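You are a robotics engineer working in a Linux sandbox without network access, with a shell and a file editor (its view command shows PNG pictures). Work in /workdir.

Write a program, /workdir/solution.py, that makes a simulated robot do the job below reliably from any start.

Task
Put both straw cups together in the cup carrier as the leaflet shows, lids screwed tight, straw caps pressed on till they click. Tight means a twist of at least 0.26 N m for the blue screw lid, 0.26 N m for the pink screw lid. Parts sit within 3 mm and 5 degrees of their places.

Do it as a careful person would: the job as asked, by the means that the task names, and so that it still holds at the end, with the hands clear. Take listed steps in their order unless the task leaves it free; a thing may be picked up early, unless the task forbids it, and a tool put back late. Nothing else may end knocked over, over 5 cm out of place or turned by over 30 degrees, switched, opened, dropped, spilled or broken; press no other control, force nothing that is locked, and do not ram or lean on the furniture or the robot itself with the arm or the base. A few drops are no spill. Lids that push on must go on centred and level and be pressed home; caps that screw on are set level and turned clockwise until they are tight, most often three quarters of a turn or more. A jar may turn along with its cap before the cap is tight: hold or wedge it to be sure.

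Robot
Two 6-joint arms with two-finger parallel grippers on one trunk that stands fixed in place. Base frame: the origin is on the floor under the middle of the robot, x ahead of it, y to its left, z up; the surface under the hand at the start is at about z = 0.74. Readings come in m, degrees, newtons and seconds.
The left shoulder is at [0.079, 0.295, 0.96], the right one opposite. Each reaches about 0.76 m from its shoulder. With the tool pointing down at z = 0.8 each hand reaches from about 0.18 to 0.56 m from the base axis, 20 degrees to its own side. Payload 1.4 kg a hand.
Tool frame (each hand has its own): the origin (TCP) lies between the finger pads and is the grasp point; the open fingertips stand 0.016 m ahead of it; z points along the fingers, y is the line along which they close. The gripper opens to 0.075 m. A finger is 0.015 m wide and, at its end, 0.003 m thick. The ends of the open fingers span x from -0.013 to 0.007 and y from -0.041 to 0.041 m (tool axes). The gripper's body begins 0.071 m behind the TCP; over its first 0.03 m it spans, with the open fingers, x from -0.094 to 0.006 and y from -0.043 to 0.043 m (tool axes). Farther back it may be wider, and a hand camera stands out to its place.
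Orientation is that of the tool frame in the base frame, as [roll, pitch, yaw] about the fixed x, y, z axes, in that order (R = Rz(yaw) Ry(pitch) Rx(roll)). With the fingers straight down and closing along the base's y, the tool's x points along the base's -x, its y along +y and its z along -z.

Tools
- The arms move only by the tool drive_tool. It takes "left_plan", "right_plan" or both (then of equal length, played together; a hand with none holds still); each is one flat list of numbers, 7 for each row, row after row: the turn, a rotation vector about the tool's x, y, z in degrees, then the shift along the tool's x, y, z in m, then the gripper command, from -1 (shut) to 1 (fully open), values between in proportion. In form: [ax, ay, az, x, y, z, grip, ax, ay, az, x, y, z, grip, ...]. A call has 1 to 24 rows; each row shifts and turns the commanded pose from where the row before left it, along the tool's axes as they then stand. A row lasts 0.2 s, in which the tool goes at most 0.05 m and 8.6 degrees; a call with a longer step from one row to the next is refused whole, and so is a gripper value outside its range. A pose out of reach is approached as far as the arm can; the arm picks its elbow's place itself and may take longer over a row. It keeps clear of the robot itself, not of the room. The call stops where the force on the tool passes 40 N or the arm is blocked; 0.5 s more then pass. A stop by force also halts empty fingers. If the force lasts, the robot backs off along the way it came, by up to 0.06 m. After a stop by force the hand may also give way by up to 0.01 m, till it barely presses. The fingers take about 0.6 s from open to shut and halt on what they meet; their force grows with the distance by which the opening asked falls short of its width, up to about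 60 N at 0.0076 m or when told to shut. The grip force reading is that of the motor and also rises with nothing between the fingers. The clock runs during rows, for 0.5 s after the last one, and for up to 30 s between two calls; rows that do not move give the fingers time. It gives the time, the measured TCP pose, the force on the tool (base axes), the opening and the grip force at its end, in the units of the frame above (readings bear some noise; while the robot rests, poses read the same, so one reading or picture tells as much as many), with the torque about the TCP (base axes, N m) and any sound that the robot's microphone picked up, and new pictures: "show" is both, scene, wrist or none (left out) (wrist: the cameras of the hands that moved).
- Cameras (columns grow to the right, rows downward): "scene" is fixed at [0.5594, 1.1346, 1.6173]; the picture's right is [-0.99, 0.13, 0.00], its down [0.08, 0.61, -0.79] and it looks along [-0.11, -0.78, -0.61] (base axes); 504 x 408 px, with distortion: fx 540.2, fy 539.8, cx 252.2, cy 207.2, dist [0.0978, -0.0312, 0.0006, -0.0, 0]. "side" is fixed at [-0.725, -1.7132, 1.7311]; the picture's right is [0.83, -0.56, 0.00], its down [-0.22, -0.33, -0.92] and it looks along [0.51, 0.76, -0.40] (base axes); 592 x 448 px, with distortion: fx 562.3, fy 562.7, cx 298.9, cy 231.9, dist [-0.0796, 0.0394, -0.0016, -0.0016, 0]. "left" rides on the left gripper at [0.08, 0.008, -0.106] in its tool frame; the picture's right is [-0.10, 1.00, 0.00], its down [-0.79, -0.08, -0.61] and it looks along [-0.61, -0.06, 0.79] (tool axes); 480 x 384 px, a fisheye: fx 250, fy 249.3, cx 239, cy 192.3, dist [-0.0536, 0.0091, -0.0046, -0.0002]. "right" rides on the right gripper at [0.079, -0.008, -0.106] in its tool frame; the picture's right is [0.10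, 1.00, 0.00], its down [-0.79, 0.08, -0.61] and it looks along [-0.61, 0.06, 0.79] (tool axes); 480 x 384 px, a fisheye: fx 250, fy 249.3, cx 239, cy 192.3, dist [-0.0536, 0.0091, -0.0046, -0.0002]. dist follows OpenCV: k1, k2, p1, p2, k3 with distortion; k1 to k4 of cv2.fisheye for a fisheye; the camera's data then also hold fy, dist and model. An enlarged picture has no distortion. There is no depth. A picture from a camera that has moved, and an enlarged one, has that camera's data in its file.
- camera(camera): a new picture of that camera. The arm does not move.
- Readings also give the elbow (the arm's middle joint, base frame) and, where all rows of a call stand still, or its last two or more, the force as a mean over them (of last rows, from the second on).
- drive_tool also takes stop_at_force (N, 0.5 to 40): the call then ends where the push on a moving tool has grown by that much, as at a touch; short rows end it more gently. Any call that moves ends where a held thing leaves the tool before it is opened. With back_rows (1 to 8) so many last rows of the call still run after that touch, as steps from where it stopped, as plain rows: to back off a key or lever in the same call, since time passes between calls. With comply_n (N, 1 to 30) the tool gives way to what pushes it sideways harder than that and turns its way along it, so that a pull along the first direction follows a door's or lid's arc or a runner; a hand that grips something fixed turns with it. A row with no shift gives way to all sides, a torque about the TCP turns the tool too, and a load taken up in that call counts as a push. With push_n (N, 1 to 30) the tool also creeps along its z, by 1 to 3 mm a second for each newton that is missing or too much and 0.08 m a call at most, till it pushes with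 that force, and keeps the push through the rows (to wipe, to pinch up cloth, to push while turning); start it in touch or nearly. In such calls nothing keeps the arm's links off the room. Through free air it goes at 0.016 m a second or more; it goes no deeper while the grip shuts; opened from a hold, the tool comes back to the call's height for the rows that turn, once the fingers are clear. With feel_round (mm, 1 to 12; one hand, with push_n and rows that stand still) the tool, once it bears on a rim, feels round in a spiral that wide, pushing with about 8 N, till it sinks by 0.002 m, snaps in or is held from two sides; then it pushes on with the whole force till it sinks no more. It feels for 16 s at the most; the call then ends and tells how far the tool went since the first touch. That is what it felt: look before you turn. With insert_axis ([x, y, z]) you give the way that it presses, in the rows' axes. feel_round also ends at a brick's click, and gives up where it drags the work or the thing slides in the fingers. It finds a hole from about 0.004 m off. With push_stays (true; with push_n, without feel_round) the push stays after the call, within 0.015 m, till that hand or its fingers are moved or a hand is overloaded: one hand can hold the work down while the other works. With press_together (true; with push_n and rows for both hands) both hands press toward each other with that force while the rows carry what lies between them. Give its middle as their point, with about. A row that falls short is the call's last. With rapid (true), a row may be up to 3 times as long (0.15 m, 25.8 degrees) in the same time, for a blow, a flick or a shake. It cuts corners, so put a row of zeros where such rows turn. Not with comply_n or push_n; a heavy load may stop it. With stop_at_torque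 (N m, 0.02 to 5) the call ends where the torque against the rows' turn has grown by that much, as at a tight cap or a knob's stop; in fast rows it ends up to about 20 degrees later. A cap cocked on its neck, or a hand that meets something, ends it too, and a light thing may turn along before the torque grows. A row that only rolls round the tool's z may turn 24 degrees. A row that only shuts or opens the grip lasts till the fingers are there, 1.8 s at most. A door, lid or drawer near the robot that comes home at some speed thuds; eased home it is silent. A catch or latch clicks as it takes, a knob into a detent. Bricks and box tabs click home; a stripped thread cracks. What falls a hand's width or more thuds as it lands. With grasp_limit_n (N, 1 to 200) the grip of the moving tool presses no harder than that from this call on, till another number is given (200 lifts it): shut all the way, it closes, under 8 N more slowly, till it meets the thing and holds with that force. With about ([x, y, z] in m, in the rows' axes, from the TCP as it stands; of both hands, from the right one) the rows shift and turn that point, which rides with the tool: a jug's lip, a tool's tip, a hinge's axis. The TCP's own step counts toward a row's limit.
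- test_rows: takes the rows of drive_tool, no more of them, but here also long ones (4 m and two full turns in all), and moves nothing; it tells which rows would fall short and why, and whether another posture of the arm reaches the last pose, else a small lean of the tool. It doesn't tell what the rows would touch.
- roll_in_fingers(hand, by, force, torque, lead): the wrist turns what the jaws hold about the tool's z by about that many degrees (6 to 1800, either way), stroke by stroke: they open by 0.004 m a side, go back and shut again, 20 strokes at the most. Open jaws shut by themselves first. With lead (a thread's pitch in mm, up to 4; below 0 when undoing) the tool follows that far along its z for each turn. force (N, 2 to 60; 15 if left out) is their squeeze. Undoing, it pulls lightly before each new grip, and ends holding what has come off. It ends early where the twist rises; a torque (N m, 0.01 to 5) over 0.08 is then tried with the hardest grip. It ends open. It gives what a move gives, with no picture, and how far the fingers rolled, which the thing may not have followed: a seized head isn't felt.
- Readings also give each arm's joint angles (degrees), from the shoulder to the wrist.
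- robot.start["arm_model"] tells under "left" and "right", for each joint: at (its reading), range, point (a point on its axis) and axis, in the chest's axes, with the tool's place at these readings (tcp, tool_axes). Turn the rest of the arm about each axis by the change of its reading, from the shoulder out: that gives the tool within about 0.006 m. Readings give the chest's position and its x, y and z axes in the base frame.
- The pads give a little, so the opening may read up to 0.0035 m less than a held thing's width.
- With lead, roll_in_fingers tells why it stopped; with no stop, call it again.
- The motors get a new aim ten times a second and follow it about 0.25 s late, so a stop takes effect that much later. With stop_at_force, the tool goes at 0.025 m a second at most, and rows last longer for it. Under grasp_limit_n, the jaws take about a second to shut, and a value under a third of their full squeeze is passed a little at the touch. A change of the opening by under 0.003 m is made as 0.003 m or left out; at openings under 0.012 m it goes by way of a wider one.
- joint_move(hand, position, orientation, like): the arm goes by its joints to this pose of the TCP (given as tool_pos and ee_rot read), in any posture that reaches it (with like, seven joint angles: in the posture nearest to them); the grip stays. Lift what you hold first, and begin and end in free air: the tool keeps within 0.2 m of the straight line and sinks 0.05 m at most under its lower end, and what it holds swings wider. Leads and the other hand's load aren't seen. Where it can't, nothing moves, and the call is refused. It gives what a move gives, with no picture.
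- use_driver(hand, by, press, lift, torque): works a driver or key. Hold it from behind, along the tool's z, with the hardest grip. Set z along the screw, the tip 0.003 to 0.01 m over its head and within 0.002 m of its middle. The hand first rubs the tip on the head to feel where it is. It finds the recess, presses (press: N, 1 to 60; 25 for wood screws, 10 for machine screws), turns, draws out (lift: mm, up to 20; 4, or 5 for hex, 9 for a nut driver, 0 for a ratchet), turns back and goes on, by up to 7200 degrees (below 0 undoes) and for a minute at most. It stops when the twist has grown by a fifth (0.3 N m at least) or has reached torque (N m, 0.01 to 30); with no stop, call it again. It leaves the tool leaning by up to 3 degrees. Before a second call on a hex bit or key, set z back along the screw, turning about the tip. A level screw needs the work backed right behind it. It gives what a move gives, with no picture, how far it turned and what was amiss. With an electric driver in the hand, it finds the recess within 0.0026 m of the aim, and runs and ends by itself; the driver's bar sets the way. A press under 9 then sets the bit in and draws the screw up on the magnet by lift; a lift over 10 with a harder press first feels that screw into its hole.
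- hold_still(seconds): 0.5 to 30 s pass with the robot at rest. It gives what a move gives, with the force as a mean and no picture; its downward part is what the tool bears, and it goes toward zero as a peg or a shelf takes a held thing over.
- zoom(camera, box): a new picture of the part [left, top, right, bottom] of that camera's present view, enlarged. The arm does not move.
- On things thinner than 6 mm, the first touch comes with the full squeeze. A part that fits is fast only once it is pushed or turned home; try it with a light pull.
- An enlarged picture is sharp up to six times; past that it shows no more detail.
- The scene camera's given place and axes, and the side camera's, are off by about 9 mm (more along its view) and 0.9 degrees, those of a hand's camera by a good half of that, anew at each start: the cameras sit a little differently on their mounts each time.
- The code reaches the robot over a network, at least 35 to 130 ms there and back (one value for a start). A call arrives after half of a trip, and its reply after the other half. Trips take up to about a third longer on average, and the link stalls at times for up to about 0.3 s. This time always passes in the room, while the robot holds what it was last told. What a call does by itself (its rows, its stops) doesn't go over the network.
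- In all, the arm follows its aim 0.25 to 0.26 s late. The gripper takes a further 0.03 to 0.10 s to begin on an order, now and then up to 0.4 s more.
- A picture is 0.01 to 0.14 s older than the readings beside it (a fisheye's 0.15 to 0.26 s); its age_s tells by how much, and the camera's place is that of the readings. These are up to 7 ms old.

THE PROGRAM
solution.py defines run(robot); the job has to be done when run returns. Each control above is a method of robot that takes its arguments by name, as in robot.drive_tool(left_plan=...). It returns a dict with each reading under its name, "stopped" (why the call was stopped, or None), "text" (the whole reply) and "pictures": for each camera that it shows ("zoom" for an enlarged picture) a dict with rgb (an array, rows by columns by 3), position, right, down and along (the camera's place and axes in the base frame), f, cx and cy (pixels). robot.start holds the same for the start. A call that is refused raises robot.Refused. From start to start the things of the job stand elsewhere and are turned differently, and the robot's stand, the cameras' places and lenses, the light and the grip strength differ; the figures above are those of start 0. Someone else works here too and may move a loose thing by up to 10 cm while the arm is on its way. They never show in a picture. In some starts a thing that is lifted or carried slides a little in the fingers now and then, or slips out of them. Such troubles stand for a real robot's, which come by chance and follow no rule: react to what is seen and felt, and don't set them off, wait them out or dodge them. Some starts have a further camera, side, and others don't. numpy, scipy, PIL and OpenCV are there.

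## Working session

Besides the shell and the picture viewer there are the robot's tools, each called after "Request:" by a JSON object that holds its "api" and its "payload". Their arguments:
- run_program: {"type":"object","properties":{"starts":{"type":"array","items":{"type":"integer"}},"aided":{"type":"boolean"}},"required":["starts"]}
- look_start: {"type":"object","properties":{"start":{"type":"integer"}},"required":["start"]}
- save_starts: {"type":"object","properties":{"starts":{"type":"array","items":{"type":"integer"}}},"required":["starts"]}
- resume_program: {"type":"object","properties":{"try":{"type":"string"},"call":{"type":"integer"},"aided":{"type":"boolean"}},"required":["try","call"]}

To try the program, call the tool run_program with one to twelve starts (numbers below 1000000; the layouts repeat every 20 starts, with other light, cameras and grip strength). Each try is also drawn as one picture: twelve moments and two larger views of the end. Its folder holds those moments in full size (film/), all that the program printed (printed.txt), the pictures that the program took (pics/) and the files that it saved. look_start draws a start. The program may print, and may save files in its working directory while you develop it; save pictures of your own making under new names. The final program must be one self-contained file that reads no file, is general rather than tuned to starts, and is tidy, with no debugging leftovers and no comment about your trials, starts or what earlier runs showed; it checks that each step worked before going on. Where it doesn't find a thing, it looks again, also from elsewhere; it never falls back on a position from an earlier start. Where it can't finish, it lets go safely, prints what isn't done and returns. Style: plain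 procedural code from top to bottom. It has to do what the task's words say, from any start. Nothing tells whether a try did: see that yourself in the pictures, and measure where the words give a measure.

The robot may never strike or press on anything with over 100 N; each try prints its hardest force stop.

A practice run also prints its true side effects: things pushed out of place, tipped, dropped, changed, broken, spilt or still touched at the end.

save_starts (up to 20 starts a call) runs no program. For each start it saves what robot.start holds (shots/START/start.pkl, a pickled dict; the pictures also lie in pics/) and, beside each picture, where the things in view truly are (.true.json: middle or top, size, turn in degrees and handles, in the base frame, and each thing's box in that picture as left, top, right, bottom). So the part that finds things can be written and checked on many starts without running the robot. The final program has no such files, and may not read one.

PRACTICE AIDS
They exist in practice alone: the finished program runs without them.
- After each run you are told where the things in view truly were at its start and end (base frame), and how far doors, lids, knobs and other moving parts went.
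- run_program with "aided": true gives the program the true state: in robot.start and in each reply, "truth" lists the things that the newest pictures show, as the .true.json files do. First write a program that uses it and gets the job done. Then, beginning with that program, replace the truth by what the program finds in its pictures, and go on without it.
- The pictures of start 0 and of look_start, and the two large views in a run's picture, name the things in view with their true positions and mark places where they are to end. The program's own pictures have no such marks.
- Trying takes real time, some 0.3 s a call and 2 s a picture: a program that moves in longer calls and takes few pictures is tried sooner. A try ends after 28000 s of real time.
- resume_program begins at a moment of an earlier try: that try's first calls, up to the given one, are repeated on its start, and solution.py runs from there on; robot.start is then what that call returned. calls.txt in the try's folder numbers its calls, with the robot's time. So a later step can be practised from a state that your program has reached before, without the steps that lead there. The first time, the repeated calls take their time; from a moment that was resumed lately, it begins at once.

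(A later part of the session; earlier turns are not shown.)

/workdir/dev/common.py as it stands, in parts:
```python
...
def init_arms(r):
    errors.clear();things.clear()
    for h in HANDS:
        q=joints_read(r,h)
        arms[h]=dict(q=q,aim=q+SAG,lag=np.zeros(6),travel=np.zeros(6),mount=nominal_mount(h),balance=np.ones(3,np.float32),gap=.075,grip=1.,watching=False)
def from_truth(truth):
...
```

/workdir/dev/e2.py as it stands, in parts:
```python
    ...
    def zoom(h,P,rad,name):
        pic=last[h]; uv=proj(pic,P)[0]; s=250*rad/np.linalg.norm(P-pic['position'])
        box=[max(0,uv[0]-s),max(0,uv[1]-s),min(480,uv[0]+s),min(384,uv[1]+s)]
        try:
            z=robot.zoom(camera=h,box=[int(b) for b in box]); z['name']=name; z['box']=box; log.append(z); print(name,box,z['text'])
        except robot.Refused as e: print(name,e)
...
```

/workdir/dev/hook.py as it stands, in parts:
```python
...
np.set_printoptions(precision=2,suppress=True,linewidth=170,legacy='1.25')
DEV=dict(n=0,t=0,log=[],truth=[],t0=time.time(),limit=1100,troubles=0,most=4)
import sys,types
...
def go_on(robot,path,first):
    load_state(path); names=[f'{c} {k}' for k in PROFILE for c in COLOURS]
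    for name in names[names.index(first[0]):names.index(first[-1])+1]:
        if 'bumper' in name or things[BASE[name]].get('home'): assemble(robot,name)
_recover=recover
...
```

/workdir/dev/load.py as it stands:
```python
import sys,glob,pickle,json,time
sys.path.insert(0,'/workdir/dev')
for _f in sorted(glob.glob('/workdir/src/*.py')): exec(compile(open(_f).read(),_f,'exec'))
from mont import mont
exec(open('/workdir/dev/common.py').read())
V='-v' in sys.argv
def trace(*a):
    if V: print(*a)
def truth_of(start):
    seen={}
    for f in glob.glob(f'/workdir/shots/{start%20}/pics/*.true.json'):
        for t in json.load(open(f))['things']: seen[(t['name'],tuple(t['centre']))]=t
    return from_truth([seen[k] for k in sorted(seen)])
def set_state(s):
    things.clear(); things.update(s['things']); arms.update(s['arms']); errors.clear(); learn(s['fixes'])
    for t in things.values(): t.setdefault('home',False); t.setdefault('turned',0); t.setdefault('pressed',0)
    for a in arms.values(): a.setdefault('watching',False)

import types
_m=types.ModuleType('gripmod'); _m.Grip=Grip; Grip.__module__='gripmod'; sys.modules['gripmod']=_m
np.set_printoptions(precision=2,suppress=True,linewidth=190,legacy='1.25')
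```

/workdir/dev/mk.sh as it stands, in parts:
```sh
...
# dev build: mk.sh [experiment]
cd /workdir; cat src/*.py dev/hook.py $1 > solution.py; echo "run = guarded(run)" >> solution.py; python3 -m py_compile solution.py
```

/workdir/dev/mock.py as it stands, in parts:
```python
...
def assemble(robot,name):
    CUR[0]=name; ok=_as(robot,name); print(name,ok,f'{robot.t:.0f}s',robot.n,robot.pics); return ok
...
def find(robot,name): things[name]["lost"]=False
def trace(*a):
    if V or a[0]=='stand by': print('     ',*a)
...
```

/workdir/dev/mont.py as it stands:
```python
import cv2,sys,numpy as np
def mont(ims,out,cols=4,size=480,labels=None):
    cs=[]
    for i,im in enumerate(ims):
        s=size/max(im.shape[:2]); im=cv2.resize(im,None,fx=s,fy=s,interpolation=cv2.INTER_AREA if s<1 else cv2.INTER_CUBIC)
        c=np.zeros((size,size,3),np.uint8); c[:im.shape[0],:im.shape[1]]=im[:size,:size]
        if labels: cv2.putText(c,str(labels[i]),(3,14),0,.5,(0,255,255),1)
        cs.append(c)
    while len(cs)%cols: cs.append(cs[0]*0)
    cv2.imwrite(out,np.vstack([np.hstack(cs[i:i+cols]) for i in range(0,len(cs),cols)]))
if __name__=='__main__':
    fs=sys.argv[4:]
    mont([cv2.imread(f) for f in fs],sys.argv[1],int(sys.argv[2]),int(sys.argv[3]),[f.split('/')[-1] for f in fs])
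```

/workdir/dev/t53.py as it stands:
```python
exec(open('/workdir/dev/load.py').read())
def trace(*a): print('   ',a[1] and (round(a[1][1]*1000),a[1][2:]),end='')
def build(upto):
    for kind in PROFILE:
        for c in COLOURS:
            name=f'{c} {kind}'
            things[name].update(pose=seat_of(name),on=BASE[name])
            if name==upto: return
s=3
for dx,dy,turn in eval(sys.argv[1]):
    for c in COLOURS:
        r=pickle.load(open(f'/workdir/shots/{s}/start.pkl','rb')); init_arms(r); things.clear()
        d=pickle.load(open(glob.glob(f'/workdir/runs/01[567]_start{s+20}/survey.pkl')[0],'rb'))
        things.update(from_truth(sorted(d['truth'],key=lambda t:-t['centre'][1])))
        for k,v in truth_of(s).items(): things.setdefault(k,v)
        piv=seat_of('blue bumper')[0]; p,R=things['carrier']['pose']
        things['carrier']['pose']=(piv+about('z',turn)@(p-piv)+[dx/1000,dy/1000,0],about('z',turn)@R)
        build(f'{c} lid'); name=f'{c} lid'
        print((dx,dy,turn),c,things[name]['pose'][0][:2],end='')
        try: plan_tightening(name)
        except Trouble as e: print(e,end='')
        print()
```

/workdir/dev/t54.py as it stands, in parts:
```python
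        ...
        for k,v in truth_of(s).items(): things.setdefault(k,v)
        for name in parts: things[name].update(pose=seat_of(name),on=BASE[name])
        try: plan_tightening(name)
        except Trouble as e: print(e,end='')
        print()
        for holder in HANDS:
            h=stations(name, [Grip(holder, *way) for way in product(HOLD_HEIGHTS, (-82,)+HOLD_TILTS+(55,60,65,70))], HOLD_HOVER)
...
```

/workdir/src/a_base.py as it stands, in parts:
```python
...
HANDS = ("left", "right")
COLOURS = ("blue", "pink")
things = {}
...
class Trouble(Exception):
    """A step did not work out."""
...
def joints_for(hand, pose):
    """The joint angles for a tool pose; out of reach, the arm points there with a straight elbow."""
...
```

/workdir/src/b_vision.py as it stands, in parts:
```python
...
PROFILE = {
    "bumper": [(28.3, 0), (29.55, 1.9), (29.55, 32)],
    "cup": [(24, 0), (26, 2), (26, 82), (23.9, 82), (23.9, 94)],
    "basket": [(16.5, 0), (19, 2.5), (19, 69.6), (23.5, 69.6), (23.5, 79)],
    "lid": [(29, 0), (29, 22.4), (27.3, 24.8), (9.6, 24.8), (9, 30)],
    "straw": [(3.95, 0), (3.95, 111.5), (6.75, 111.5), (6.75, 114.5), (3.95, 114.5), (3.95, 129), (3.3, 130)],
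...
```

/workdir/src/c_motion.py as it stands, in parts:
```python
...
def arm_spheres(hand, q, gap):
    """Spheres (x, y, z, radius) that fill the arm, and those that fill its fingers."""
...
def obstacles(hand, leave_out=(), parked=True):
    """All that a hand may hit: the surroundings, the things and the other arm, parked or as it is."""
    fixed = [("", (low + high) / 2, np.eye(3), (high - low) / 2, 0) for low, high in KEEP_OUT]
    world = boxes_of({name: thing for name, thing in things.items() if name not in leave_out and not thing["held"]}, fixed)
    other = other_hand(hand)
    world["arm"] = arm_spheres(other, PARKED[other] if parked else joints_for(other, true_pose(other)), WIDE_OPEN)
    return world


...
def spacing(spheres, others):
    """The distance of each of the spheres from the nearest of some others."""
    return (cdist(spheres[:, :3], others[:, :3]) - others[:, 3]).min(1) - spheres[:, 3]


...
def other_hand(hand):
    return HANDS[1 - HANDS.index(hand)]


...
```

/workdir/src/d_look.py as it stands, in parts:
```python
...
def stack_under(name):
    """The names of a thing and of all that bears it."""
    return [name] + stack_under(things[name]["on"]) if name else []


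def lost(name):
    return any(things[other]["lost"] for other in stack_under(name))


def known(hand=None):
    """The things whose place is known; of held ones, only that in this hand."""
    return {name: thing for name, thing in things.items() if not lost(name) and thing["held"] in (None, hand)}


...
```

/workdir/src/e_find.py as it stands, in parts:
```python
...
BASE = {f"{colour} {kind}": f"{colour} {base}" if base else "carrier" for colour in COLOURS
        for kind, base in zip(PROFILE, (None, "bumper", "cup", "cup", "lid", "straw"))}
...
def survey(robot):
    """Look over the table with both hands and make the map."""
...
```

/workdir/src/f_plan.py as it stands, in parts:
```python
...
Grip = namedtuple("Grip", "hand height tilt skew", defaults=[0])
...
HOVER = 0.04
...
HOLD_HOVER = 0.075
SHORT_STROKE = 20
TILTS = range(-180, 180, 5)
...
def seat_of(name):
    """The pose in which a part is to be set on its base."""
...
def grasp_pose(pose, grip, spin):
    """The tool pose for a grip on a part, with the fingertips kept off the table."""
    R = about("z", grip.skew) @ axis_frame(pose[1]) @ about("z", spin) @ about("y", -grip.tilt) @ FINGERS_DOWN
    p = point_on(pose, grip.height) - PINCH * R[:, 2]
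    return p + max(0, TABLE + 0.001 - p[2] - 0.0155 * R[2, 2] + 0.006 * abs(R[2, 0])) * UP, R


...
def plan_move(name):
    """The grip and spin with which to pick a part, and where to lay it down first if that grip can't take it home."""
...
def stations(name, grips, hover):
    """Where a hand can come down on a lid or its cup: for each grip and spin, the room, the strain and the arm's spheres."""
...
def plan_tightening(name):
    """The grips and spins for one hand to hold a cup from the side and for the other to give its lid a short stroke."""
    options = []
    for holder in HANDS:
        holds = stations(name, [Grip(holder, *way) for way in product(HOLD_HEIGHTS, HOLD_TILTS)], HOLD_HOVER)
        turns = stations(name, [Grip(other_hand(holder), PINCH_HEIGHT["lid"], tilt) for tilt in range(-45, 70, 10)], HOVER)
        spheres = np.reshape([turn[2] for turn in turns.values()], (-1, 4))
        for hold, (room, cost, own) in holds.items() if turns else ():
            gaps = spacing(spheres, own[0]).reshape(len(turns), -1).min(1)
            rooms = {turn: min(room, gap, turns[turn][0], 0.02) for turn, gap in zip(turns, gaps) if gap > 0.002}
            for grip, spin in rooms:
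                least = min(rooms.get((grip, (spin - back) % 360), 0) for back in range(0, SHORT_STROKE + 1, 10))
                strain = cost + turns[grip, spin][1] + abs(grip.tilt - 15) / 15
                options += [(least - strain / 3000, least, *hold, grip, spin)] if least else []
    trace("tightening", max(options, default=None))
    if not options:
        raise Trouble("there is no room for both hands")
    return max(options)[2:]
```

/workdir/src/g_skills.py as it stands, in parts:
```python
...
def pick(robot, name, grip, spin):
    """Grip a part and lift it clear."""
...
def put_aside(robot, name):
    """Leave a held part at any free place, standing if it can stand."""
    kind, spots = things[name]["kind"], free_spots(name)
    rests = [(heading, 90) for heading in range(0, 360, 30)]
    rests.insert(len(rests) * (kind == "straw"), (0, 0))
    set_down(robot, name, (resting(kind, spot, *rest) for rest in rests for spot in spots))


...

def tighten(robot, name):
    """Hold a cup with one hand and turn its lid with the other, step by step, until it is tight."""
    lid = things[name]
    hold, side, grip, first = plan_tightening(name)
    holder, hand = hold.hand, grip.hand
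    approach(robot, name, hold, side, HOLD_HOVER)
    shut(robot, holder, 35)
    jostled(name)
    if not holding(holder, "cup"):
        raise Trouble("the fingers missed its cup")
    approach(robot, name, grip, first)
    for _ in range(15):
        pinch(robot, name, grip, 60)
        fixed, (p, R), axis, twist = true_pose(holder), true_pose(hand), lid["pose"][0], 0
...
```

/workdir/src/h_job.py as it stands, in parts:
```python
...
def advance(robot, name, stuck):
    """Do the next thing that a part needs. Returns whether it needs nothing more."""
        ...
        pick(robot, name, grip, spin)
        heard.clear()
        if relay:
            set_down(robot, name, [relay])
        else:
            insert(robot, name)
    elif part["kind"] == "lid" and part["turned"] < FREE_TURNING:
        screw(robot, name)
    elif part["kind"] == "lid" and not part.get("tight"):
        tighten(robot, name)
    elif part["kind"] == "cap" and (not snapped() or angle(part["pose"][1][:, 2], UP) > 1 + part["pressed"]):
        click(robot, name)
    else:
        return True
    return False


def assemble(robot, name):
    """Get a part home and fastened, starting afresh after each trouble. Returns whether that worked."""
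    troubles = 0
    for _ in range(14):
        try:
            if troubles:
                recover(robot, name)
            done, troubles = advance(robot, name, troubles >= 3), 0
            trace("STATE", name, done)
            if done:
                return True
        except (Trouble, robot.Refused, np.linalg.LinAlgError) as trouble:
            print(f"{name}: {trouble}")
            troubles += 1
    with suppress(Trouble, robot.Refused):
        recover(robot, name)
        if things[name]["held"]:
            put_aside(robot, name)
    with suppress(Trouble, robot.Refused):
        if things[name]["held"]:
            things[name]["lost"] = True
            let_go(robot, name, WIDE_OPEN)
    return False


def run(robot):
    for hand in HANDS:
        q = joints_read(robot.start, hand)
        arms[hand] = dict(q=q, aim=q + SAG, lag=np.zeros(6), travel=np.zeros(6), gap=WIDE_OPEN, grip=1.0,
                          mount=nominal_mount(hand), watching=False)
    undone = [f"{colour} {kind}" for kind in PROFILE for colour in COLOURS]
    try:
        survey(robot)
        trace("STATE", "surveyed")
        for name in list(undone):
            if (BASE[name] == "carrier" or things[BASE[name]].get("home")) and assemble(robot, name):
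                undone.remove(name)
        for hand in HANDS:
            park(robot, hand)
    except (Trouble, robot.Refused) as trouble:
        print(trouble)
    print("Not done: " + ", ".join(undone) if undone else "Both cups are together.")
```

View /workdir/v/z.png

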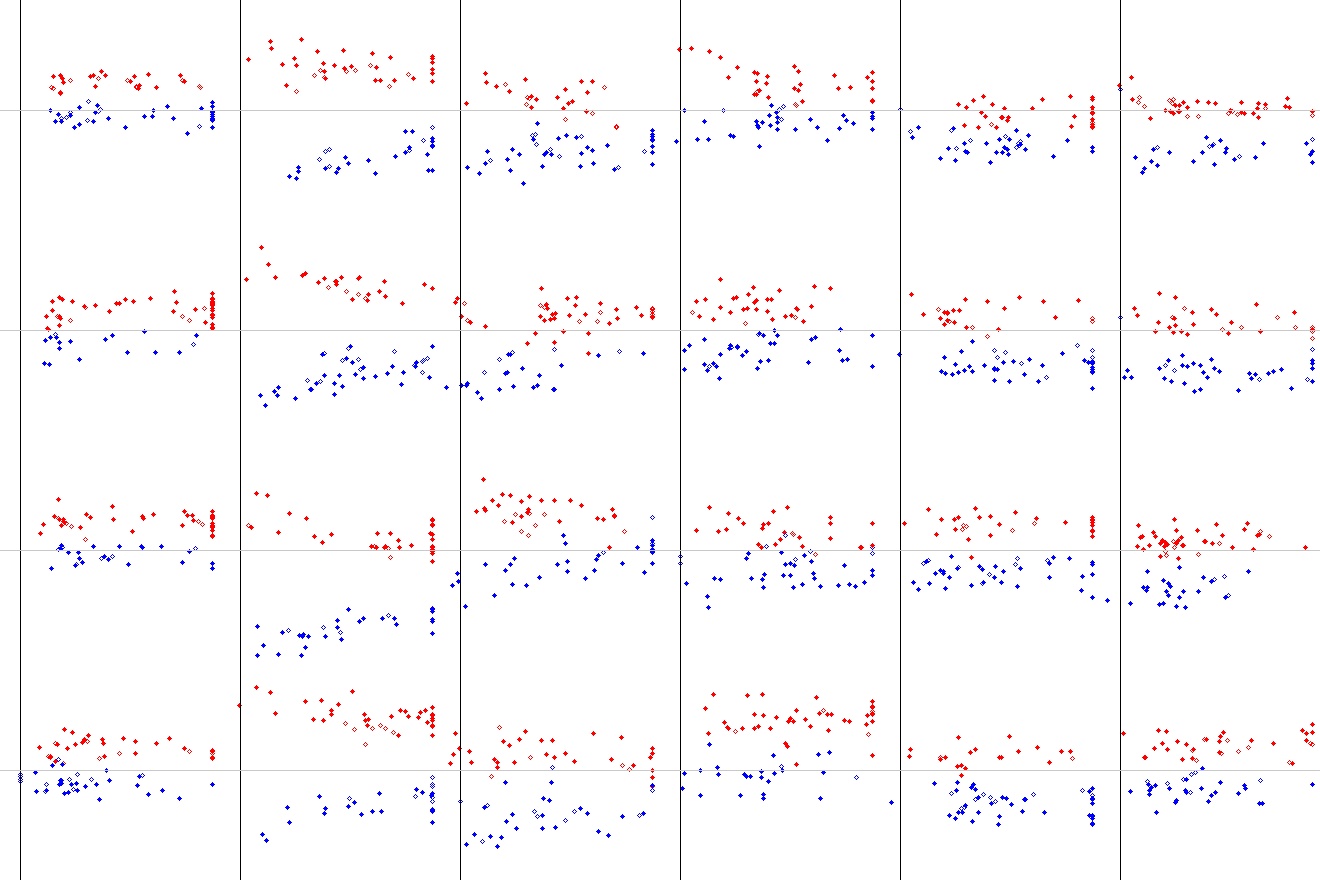

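```bash
cd /workdir; ls runs/002_start5/pics | head -30
```

```text
000_left.json
000_left.png
000_right.json
000_right.png
000_scene.json
000_scene.png
000_side.json
000_side.png
001_zoom.json
001_zoom.png
002_zoom.json
002_zoom.png
003_zoom.json
003_zoom.png
004_zoom.json
004_zoom.png
005_zoom.json
005_zoom.png
006_zoom.json
006_zoom.png
007_zoom.json
007_zoom.png
008_zoom.json
008_zoom.png
009_zoom.json
009_zoom.png
010_zoom.json
010_zoom.png
011_right.json
011_right.png
```

```bash
cd /workdir; python3 - <<'P'
from PIL import Image
import glob
fs=sorted(glob.glob('/workdir/runs/002_start5/pics/*zoom.png'))[:12]
o=Image.new('RGB',(1600,900))
for i,f in enumerate(fs):
    im=Image.open(f); im.thumbnail((400,300)); o.paste(im,(400*(i%4),300*(i//4)))
o.save('/workdir/v/s.jpg',quality=88)
P
```

```text
(no output)
```

View /workdir/v/s.jpg

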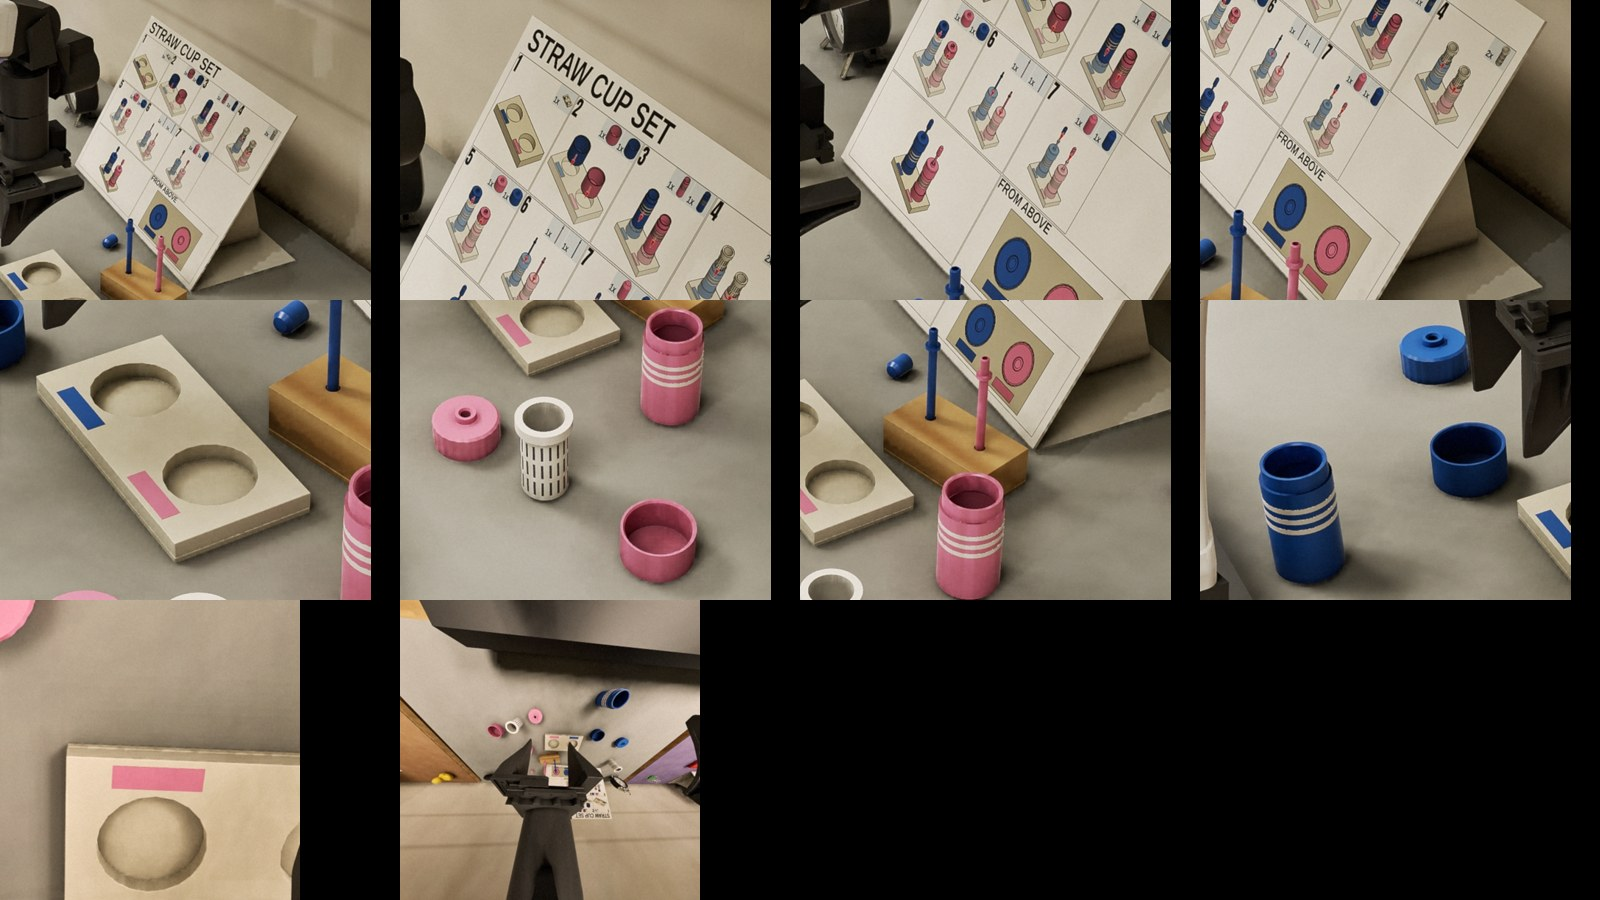

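```bash
cd /workdir; export OMP_NUM_THREADS=1 OPENBLAS_NUM_THREADS=1; cat dev/t46.py | tail -22; cat > dev/t55.py <<'P'
exec(open('/workdir/dev/load.py').read())
s=3
r=pickle.load(open(f'/workdir/shots/{s}/start.pkl','rb')); init_arms(r); things.clear()
d=pickle.load(open(glob.glob(f'/workdir/runs/01[567]_start{s+20}/survey.pkl')[0],'rb'))
things.update(from_truth(sorted(d['truth'],key=lambda t:-t['centre'][1])))
for k,v in truth_of(s).items(): things.setdefault(k,v)
for name in [f'{c} {k}' for k in('bumper','cup','basket') for c in COLOURS]+['blue lid']: things[name].update(pose=seat_of(name),on=BASE[name])
out=[]
for holder in HANDS:
    holds=stations(name,[Grip(holder,*w) for w in product((-.045,-.039,-.031,-.023,-.017),(-82,-75,-67,-60,-52,-45,-38,45,52,58,63,68,73))],HOLD_HOVER)
    turns=stations(name,[Grip(other_hand(holder),h,t) for h in(.012,.016) for t in range(-65,70,10)],HOVER)
    print(holder,len(holds),len(turns)); 
    for t in range(-65,70,10): print('  turner tilt',t,[(sp,round(v[0]*1000)) for (g,sp),v in turns.items() if g.tilt==t and g.height==.016])
    S=np.reshape([t[2] for t in turns.values()],(-1,4)); keys=list(turns)
    for (g,sp),(room,cost,own) in holds.items():
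        q=joints_for(holder,grasp_pose(things[name]['pose'],g,sp)); b,f=arm_spheres(holder,q,.052)
        gaps=spacing(S,np.vstack([b[4:],f])).reshape(len(turns),-1).min(1)
        for k,gap in zip(keys,gaps):
            out.append((round(1000*min(room,gap,turns[k][0]),1),np.round(1000*np.array([room,gap,turns[k][0]])).tolist(),tuple(g)[:3],sp,tuple(k[0])[:3],k[1],round(cost,1),round(turns[k][1],1)))
for o in sorted(out,reverse=True)[:25]: print(o)
P
python3 dev/t55.py
```

```text
            if name==upto: return
s,c=int(sys.argv[1][:-1]),dict(b='blue',p='pink')[sys.argv[1][-1]]
r=pickle.load(open(f'/workdir/shots/{s}/start.pkl','rb')); init_arms(r); things.clear()
d=pickle.load(open(glob.glob(f'/workdir/runs/01[567]_start{s+20}/survey.pkl')[0],'rb'))
things.update(from_truth(sorted(d['truth'],key=lambda t:-t['centre'][1])))
for k,v in truth_of(s).items(): things.setdefault(k,v)
name=f'{c} lid'; build(name); W={h:obstacles(h) for h in HANDS}; touching=[f"{c} {k}" for k in("bumper","cup","basket","lid")]
def ev(holder,x,full=False):
    h,t,sp,h2,t2,sp2=x; o=other_hand(holder); pose=things[name]['pose']
    tool=grasp_pose(pose,Grip(holder,h/1000,t),sp); qs=[joints_for(holder,shifted(tool,l*UP)) for l in(0,.03,.07)]
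    a=min(clearance(holder,q,.068,W[holder],touching) for q in qs); own=np.vstack(arm_spheres(holder,qs[0],.052)); jr=min(map(joint_room,qs))
    q2=[joints_for(o,shifted(grasp_pose(pose,Grip(o,h2/1000,t2),sp2-b),l*UP)) for b,l in((0,0),(20,0),(0,.035))]
    b=min(clearance(o,q,.072,W[o],touching) for q in q2); g=min(spacing(np.vstack(arm_spheres(o,q,.072)),own).min() for q in q2); jr2=min(map(joint_room,q2))
    if full: return np.round(1000*np.array([a,b,g]),1),round(jr),round(jr2),qs[0].round(),q2[0].round()
    return min(a,b,g,(min(jr,jr2)-4)*.004)
rng=np.random.default_rng(0); lo=np.array([-43,-88,-999,10,-60,-999]); hi=np.array([-14,88,999,17,75,999])
for holder,x in [('left',(-16,-75,220,12,35,20)),('left',(-16,-75,220,12,35,80)),('left',(-24,55,280,12,65,90)),('right',(-40,65,80,12,35,280)),('right',(-40,65,60,12,55,280)),('right',(-31,-60,270,12,35,290)),('left',(-31,-60,60,12,45,70))]:
    x=np.array(x,float); v=ev(holder,x)
    for i in range(700):
        y=np.clip(x+rng.normal(size=6)*[3,5,8,2,5,8]*(rng.random(6)<.6)*rng.choice([.3,1,2]),lo,hi); w=ev(holder,y)
        if w>v: x,v=y,w
    print(holder,x.round(),round(1000*v,1),*ev(holder,x,True))
left 277 84
  turner tilt -65 []
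  turner tilt -55 []
  turner tilt -45 []
  turner tilt -35 []
  turner tilt -25 []
  turner tilt -15 []
  turner tilt -5 []
  turner tilt 5 []
  turner tilt 15 []
  turner tilt 25 []
  turner tilt 35 [(10, 39), (20, 42), (30, 46), (40, 48), (50, 47), (60, 50), (70, 55)]
  turner tilt 45 [(0, 39), (10, 40), (20, 43), (30, 47), (40, 44), (50, 40), (60, 41), (70, 45), (80, 39), (350, 37)]
  turner tilt 55 [(0, 39), (10, 40), (20, 43), (30, 47), (40, 41), (50, 35), (60, 33), (70, 34), (80, 31), (90, 13), (340, 30), (350, 36)]
  turner tilt 65 [(0, 39), (10, 40), (20, 43), (30, 47), (40, 40), (50, 31), (60, 26), (70, 22), (80, 16), (90, 13), (340, 28), (350, 36)]
right 271 171
  turner tilt -65 [(220, 38)]
  turner tilt -55 [(220, 39)]
  turner tilt -45 [(210, 46), (220, 40), (230, 27)]
  turner tilt -35 [(80, 10), (90, 10), (210, 46), (220, 41), (230, 30)]
  turner tilt -25 [(80, 30), (90, 24), (210, 46), (220, 43)]
  turner tilt -15 [(90, 37), (220, 45)]
  turner tilt -5 []
  turner tilt 5 []
  turner tilt 15 []
  turner tilt 25 [(0, 38), (10, 38), (20, 40), (30, 43), (280, 52), (290, 52), (300, 46), (310, 40), (320, 37), (330, 35), (340, 36), (350, 37)]
  turner tilt 35 [(0, 38), (10, 39), (20, 42), (30, 46), (40, 48), (270, 28), (280, 34), (290, 45), (300, 40), (310, 35), (320, 32), (330, 32), (340, 34), (350, 37)]
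  turner tilt 45 [(0, 39), (10, 40), (20, 43), (30, 47), (40, 44), (260, 8), (270, 11), (280, 21), (290, 35), (300, 32), (310, 28), (320, 28), (330, 29), (340, 32), (350, 37)]
  turner tilt 55 [(0, 39), (10, 40), (20, 43), (30, 47), (40, 41), (270, 6), (280, 17), (290, 28), (300, 24), (310, 21), (320, 21), (330, 24), (340, 30), (350, 36)]
  turner tilt 65 [(0, 39), (10, 40), (20, 43), (30, 47), (40, 40), (280, 12), (290, 17), (300, 14), (310, 14), (320, 15), (330, 20), (340, 28), (350, 36)]
(4.9, [8.0, 5.0, 8.0], ('right', -0.039, 63), 80, ('left', 0.016, 45), 260, 1.1, 3.9)
(4.7, [7.0, 5.0, 26.0], ('right', -0.017, 63), 80, ('left', 0.012, -25), 80, 1.1, 3.1)
(4.6, [7.0, 5.0, 41.0], ('right', -0.017, 63), 80, ('left', 0.012, -15), 80, 1.1, 5.7)
(4.5, [7.0, 5.0, 6.0], ('right', -0.017, 63), 80, ('left', 0.012, -35), 80, 1.1, 2.3)
(4.2, [8.0, 4.0, 10.0], ('right', -0.039, 63), 80, ('left', 0.016, -35), 80, 1.1, 2.4)
(4.2, [7.0, 4.0, 30.0], ('right', -0.017, 63), 80, ('left', 0.016, -25), 80, 1.1, 3.4)
(4.0, [6.0, 4.0, 41.0], ('right', -0.023, 63), 80, ('left', 0.012, -15), 80, 1.1, 5.7)
(4.0, [6.0, 4.0, 28.0], ('left', -0.017, -75), 220, ('right', 0.012, -35), 160, 3.8, 6.5)
(3.9, [8.0, 4.0, 30.0], ('right', -0.039, 63), 80, ('left', 0.016, -25), 80, 1.1, 3.4)
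(3.6, [7.0, 4.0, 10.0], ('right', -0.017, 63), 80, ('left', 0.016, -35), 80, 1.1, 2.4)
(3.6, [7.0, 4.0, 5.0], ('right', -0.017, 63), 80, ('left', 0.012, 45), 260, 1.1, 3.6)
(3.4, [7.0, 3.0, 41.0], ('right', -0.031, 63), 80, ('left', 0.012, -15), 80, 1.1, 5.7)
(3.4, [6.0, 3.0, 26.0], ('right', -0.023, 63), 80, ('left', 0.012, -25), 80, 1.1, 3.1)
(3.3, [13.0, 3.0, 10.0], ('right', -0.017, 58), 80, ('left', 0.016, -35), 80, 1.0, 2.4)
(3.3, [12.0, 3.0, 26.0], ('right', -0.023, 58), 80, ('left', 0.012, -25), 80, 1.0, 3.1)
(3.3, [7.0, 3.0, 8.0], ('right', -0.017, 63), 80, ('left', 0.016, 45), 260, 1.1, 3.9)
(3.3, [4.0, 3.0, 10.0], ('right', -0.017, 58), 90, ('left', 0.016, -35), 90, 1.4, 1.7)
(3.2, [8.0, 3.0, 5.0], ('right', -0.039, 63), 80, ('left', 0.012, 45), 260, 1.1, 3.6)
(3.2, [3.0, 6.0, 41.0], ('right', -0.031, 68), 80, ('left', 0.012, -15), 80, 1.2, 5.7)
(3.2, [3.0, 6.0, 8.0], ('right', -0.031, 68), 80, ('left', 0.016, 45), 260, 1.2, 3.9)
(3.2, [3.0, 6.0, 5.0], ('right', -0.031, 68), 80, ('left', 0.012, 45), 260, 1.2, 3.6)
(3.2, [3.0, 5.0, 30.0], ('right', -0.031, 68), 80, ('left', 0.016, -25), 80, 1.2, 3.4)
(3.2, [3.0, 5.0, 26.0], ('right', -0.031, 68), 80, ('left', 0.012, -25), 80, 1.2, 3.1)
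(3.2, [3.0, 5.0, 10.0], ('right', -0.031, 68), 80, ('left', 0.016, -35), 80, 1.2, 2.4)
(3.2, [3.0, 5.0, 6.0], ('right', -0.031, 68), 80, ('left', 0.012, -35), 80, 1.2, 2.3)
```

```bash
cd /workdir; for r in 021_start42 021_start53; do grep -E "wring|stroke|tightening" runs/$r/printed.txt | cut -c1-200; done
```

```text
[254 290s] stroke 220 [ 0.36 -0.11  0.83]
[263 311s] stroke 440 [ 0.36 -0.11  0.83]
[271 330s] stroke 580 [ 0.36 -0.11  0.83]
[275 333s] tightening (0.018747236140246246, 0.02, Grip(hand='right', height=-0.031, tilt=-60, skew=0), 280, Grip(hand='left', height=0.012, tilt=35, skew=0), 290)
[292 360s]    wring 3.0 [-2.4  1.7  0.3] [-0.14  0.02  0.35] [-1.   0.2  1. ] [-0.02 -0.05 -0.22] 0.0566 0.0513 [0.19 0.09 0.4 ] [ 1.62  1.53 -0.33]
[293 361s]    wring 5.5 [-3.8  3.6 -0.2] [-0.19  0.04  0.53] [-2.2 -0.2  0.5] [ 0.05 -0.04 -0.46] 0.0566 0.0513 [0.3 0.5 1.6] [0.51 0.53 1.16]
[294 362s] stroke 5.5 0.53
[355 436s] stroke 210 [ 0.47 -0.11  0.83]
[363 456s] stroke 420 [ 0.47 -0.11  0.83]
[370 474s] stroke 580 [ 0.47 -0.11  0.83]
[374 478s] tightening (0.01824863571879475, 0.02, Grip(hand='right', height=-0.039, tilt=-45, skew=0), 270, Grip(hand='left', height=0.012, tilt=55, skew=0), 280)
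[390 502s]    wring 3.0 [-2.4  1.1 -0.4] [-0.04  0.    0.29] [-3.2 -0.2 -0.1] [ 0.08  0.02 -0.15] 0.0567 0.051 [0.28 0.26 0.8 ] [2.53 1.47 1.06]
[391 503s]    wring 5.5 [-6.8  3.2 -1.7] [0.   0.07 0.57] [ 1.   0.2 -1. ] [ 0.01 -0.05 -0.41] 0.0567 0.051 [0.66 1.37 1.51] [2.06 1.24 1.32]
[392 504s] stroke 5.5 0.57
[319 351s] stroke 220 [ 0.41 -0.06  0.83]
[329 374s] stroke 440 [ 0.41 -0.06  0.83]
[337 393s] stroke 580 [ 0.41 -0.06  0.83]
[341 396s] tightening (0.018548445424670792, 0.02, Grip(hand='left', height=-0.039, tilt=-52, skew=0), 60, Grip(hand='right', height=0.012, tilt=45, skew=0), 60)
[362 428s]    wring 3.0 [2.1 0.3 0. ] [-0.04  0.05  0.34] [-4.8  2.3  0.1] [-0.08  0.04 -0.19] 0.0569 0.0508 [0.34 0.78 0.59] [-1.06  1.34  0.53]
[363 430s]    wring 5.5 [ 2.5 -0.2  1.7] [-0.15  0.01  0.57] [-0.5  0.6  0.3] [ 0.04  0.07 -0.49] 0.0569 0.0508 [1.92 1.59 0.41] [-0.62  0.84  0.17]
[364 431s] stroke 5.5 0.57
[409 495s] stroke 220 [ 0.49 -0.13  0.83]
[418 516s] stroke 440 [ 0.49 -0.13  0.83]
[425 534s] stroke 580 [ 0.49 -0.13  0.83]
[429 537s] tightening (0.018632219448308594, 0.02, Grip(hand='right', height=-0.039, tilt=-52, skew=0), 280, Grip(hand='left', height=0.012, tilt=45, skew=0), 290)
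[445 561s]    wring 3.0 [-3.9  1.2  0. ] [0.08 0.06 0.4 ] [-2.7  0.5  0.3] [-0.1  -0.12 -0.25] 0.0565 0.0509 [ 0.11 -0.48  0.49] [0.4  0.76 0.68]
[446 562s]    wring 5.5 [-6.1  2.4 -1.5] [-0.03  0.1   0.59] [ 1.4 -0.8 -0.2] [-0.08 -0.09 -0.46] 0.0565 0.0509 [0.1  0.73 0.49] [0.54 0.43 0.85]
[447 564s] stroke 5.5 0.59
```

```bash
cd /workdir; export OMP_NUM_THREADS=1 OPENBLAS_NUM_THREADS=1; sed -i 's/^SHORT_STROKE = 20/SHORT_STROKE = 10/' src/f_plan.py; cat dev/load.py | head -20; sed -i 's/for c in COLOURS:\n        r=/XX/' dev/t53.py; python3 dev/t53.py "[(0,0,0),(-20,0,-10),(-35,0,-17),(-45,0,-22),(-55,0,-26),(-40,0,0),(-60,0,0),(-80,0,0)]" | grep blue > /tmp/a.txt & python3 dev/t53.py "[(0,30,0),(0,40,0),(-20,30,0),(-30,30,0),(-20,20,-10),(-30,30,-15),(-40,30,-20),(0,60,0),(-40,-20,-20)]" | grep blue > /tmp/b.txt; wait; cat /tmp/a.txt /tmp/b.txt
```

```text
import sys,glob,pickle,json,time
sys.path.insert(0,'/workdir/dev')
for _f in sorted(glob.glob('/workdir/src/*.py')): exec(compile(open(_f).read(),_f,'exec'))
from mont import mont
exec(open('/workdir/dev/common.py').read())
V='-v' in sys.argv
def trace(*a):
    if V: print(*a)
def truth_of(start):
    seen={}
    for f in glob.glob(f'/workdir/shots/{start%20}/pics/*.true.json'):
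        for t in json.load(open(f))['things']: seen[(t['name'],tuple(t['centre']))]=t
    return from_truth([seen[k] for k in sorted(seen)])
def set_state(s):
    things.clear(); things.update(s['things']); arms.update(s['arms']); errors.clear(); learn(s['fixes'])
    for t in things.values(): t.setdefault('home',False); t.setdefault('turned',0); t.setdefault('pressed',0)
    for a in arms.values(): a.setdefault('watching',False)

import types
_m=types.ModuleType('gripmod'); _m.Grip=Grip; Grip.__module__='gripmod'; sys.modules['gripmod']=_m
(0, 0, 0) blue [0.53 0.06]    Nonethere is no room for both hands
(-20, 0, -10) blue [0.51 0.06]    Nonethere is no room for both hands
(-35, 0, -17) blue [0.49 0.06]    Nonethere is no room for both hands
(-45, 0, -22) blue [0.48 0.06]    (6, (Grip(hand='right', height=-0.017, tilt=-67, skew=0), 150, Grip(hand='left', height=0.012, tilt=15, skew=0), 300))
(-55, 0, -26) blue [0.47 0.06]    (16, (Grip(hand='right', height=-0.023, tilt=-67, skew=0), 150, Grip(hand='left', height=0.012, tilt=5, skew=0), 290))
(-40, 0, 0) blue [0.49 0.06]    Nonethere is no room for both hands
(-60, 0, 0) blue [0.47 0.06]    (16, (Grip(hand='right', height=-0.023, tilt=-67, skew=0), 160, Grip(hand='left', height=0.012, tilt=5, skew=0), 300))
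(-80, 0, 0) blue [0.45 0.06]    (16, (Grip(hand='right', height=-0.023, tilt=-67, skew=0), 160, Grip(hand='left', height=0.012, tilt=5, skew=0), 300))
(0, 30, 0) blue [0.53 0.09]    Nonethere is no room for both hands
(0, 40, 0) blue [0.53 0.1 ]    Nonethere is no room for both hands
(-20, 30, 0) blue [0.51 0.09]    (4, (Grip(hand='right', height=-0.031, tilt=-38, skew=0), 280, Grip(hand='left', height=0.012, tilt=65, skew=0), 340))
(-30, 30, 0) blue [0.5  0.09]    (9, (Grip(hand='right', height=-0.031, tilt=-38, skew=0), 280, Grip(hand='left', height=0.012, tilt=65, skew=0), 330))
(-20, 20, -10) blue [0.51 0.08]    Nonethere is no room for both hands
(-30, 30, -15) blue [0.5  0.09]    (9, (Grip(hand='right', height=-0.031, tilt=-38, skew=0), 280, Grip(hand='left', height=0.012, tilt=65, skew=0), 330))
(-40, 30, -20) blue [0.49 0.09]    (16, (Grip(hand='right', height=-0.023, tilt=-67, skew=0), 160, Grip(hand='left', height=0.012, tilt=5, skew=0), 300))
(0, 60, 0) blue [0.53 0.12]    Nonethere is no room for both hands
(-40, -20, -20) blue [0.49 0.04]    (8, (Grip(hand='right', height=-0.031, tilt=-67, skew=0), 150, Grip(hand='left', height=0.012, tilt=15, skew=0), 300))
```

```bash
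cd /workdir; rm -rf src_v4; cp -r src src_v4; python3 - <<'P'
import re
def sub(f,a,b):
    s=open(f).read(); assert s.count(a)==1,(f,a,s.count(a)); open(f,'w').write(s.replace(a,b))
sub('src/d_look.py','''def known(hand=None):
    """The things whose place is known; of held ones, only that in this hand."""
    return {name: thing for name, thing in things.items() if not lost(name) and thing["held"] in (None, hand)}
''','''def carried(name):
    return any(things[other]["held"] for other in stack_under(name))


def known(hand=""):
    """The things whose place is known; of carried ones, only that in this hand."""
    return {name: thing for name, thing in things.items() if not lost(name) and (thing["held"] == hand or not carried(name))}
''')
sub('src/c_motion.py','if name not in leave_out and not thing["held"]}','if name not in leave_out and not carried(name)}')
sub('src/f_plan.py','''    """The grips and spins for one hand to hold a cup from the side and for the other to give its lid a short stroke."""''',
'''    """The grips and spins for one hand to hold a cup and for the other to give its lid a short stroke, if there is room."""''')
sub('src/f_plan.py','''*hold, grip, spin)] if least else []
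    trace("tightening", max(options, default=None))
    if not options:
        raise Trouble("there is no room for both hands")
    return max(options)[2:]
''','''*hold, grip, spin)] if least > 0.006 else []
    trace("tightening", max(options, default=None))
    return max(options, default=())[2:]
''')
sub('src/g_skills.py','''def tighten(robot, name):
    """Hold a cup with one hand and turn its lid with the other, step by step, until it is tight."""
    lid = things[name]
    hold, side, grip, first = plan_tightening(name)
    holder, hand = hold.hand, grip.hand
''','''def tighten(robot, name, hold, side, grip, first):
    """Hold a cup with one hand and turn its lid with the other, step by step, until it is tight."""
    lid, holder, hand = things[name], hold.hand, grip.hand
''')
sub('src/h_job.py','''    elif part["kind"] == "lid" and not part.get("tight"):
        tighten(robot, name)
''','''    elif part["kind"] == "lid" and not part.get("tight"):
        plan, neighbour = plan_tightening(name), f"{COLOURS[1 - COLOURS.index(part['colour'])]} cup"
        if plan:
            tighten(robot, name, *plan)
        elif not things[neighbour]["home"] or not persist(robot, neighbour, clear_away):
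            raise Trouble("there is no room for both hands")
''')
sub('src/h_job.py','''def assemble(robot, name):
    """Get a part home and fastened, starting afresh after each trouble. Returns whether that worked."""
''','''def clear_away(robot, name, stuck):
    """Do the next thing to stand a cup aside, with what is in it. Returns whether it stands aside."""
    cup = things[name]
    cup["home"] = False
    if cup["held"]:
        put_aside(robot, name)
    elif cup["lost"]:
        find(robot, name)
    elif cup["on"] and not stuck:
        pick(robot, name, *plan_move(name)[:2])
    return not cup["on"] and not cup["held"]


def persist(robot, name, step):
    """Repeat a step with a part till it is done, starting afresh after each trouble. Returns whether that worked."""
''')
sub('src/h_job.py','advance(robot, name, troubles >= 3), 0','step(robot, name, troubles >= 3), 0')
sub('src/h_job.py','''    undone = [f"{colour} {kind}" for kind in PROFILE for colour in COLOURS]
''','''    parts, done = [f"{colour} {kind}" for kind in PROFILE for colour in COLOURS], []
''')
sub('src/h_job.py','''        for name in list(undone):
            if (BASE[name] == "carrier" or things[BASE[name]].get("home")) and assemble(robot, name):
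                undone.remove(name)
''','''        for name in parts:
            if BASE[name] in ["carrier", *done] and persist(robot, name, advance):
                done.append(name)
            done = [other for other in done if things[other]["home"] or persist(robot, other, advance)]
''')
sub('src/h_job.py','''    print("Not done: "''','''    undone = [name for name in parts if name not in done]
    print("Not done: "''')
sub('dev/hook.py','''        if 'bumper' in name or things[BASE[name]].get('home'): assemble(robot,name)''','''        if 'bumper' in name or things[BASE[name]].get('home'): persist(robot,name,advance)
        for other in names[:names.index(name)]:
            if not things[other]['home']: persist(robot,other,advance)''')
sub('dev/hook.py','limit=1100,troubles=0,most=4','limit=1700,troubles=0,most=9')
P
cat dev/mock.py
```

```text
exec(open('/workdir/dev/load.py').read())
s=int(sys.argv[1]); r=pickle.load(open(f'/workdir/shots/{s}/start.pkl','rb'))
d=pickle.load(open(glob.glob(f'/workdir/runs/01[567]_start{s+20}/survey.pkl')[0],'rb'))
T=from_truth(sorted(d['truth'],key=lambda t:-t['centre'][1]))
for k,v in truth_of(s).items(): T.setdefault(k,v)
rng=np.random.default_rng(0); FAIL=float(sys.argv[2]) if len(sys.argv)>2 and sys.argv[2][0]!='-' else 0
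class R:
    class Refused(Exception): pass
    start=r; t=0; n=0; pics=0
    def __init__(s):
        s.q={h:joints_read(r,h) for h in HANDS}; s.cmd={h:tool_at(h,s.q[h]+SAG) for h in HANDS}; s.gap={h:.075 for h in HANDS}
    def drive_tool(s,**k):
        out=dict(stopped=None,text='')
        for h in HANDS:
            rows=np.reshape(k.get(h+'_plan',[]),(-1,7)); F=0
            for row in rows:
                assert np.linalg.norm(row[:3])<=8.6 and np.linalg.norm(row[3:6])<=.05 and len(rows)<=24
                s.cmd[h]=compose(s.cmd[h],(row[3:6],rot(np.radians(row[:3])))); a=joints_for(h,s.cmd[h])-SAG
                s.q[h]=np.clip(s.q[h],a-FRICTION*1.1,a+FRICTION*1.1)
                s.gap[h]=(row[6]+1)/2*.075 if row[6]>-1 else WIDTH[CUR[0].split()[1]]-.001-.006*(tool_at(h,s.q[h])[0][2]<.825 and 'lid' in CUR[0] and things[CUR[0]]['on'] is not None)
            if len(rows): s.t+=.2*len(rows)+.5
            p,Rm=tool_at(h,s.q[h]); tq=.55 if rng.random()<.12 else .05
            out.update({h+'_tool_pos':p,h+'_ee_rot':Rotation.from_matrix(Rm).as_euler('xyz',degrees=True),h+'_finger_gap':s.gap[h],h+'_ft_force':[0,0,30],h+'_torque':[0,0,tq]})
        if 'cap' in CUR[0] and things[CUR[0]]['held'] and things[CUR[0]]['on']: out['heard']='snap'
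        if things and rng.random()<FAIL: out['stopped']='mock stop'
        s.n+=1; return out
CUR=['blue bumper']; _as=assemble
def assemble(robot,name):
    CUR[0]=name; ok=_as(robot,name); print(name,ok,f'{robot.t:.0f}s',robot.n,robot.pics); return ok
def survey(robot):
    things.update(T)
    for t in T.values(): t.update(turned=0,home=False)
def look(robot,hand,*spots):
    robot.pics+=1+len(spots)
    for t in things.values():
        t['lost']=False
        if t['held']: t['pose']=compose(true_pose(hand),t['in_hand'])
    return [n for n in things if rng.random()>=FAIL]
def find(robot,name): things[name]["lost"]=False
def trace(*a):
    if V or a[0]=='stand by': print('     ',*a)
_route=route
def route(hand,goal):
    try: return _route(hand,goal)
    except Trouble:
        if '-r' not in sys.argv: raise
        start,end,gap=joints_for(hand,true_pose(hand)),joints_for(hand,goal),arms[hand]['gap']; world=obstacles(hand,parked=False)
        print('ROUTE',hand,CUR,start.round(),end.round(),'other',arms[other_hand(hand)]['q'].round(),arms[other_hand(hand)]['watching'])
        for a,b in((0,0),(.08,.08),(.19,.19),(0,.13)):
            path=dense([start,raised(hand,start,a),raised(hand,end,b),end])
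            out=[]
            for q in path[::2]:
                body,fing=arm_spheres(hand,q,gap); own=np.vstack([body,fing]); d=distances(own,world)
                s=spacing(own,np.vstack(world['arm']))
                out.append(f"{1000*d.min():.0f}{world['names'][d.argmin()][:1]}{world['names'][d.argmin()][5:7]}/{1000*s.min():.0f}({s.argmin()})")
            print(a,b,' '.join(out))
        sys.exit()
run(R())
```

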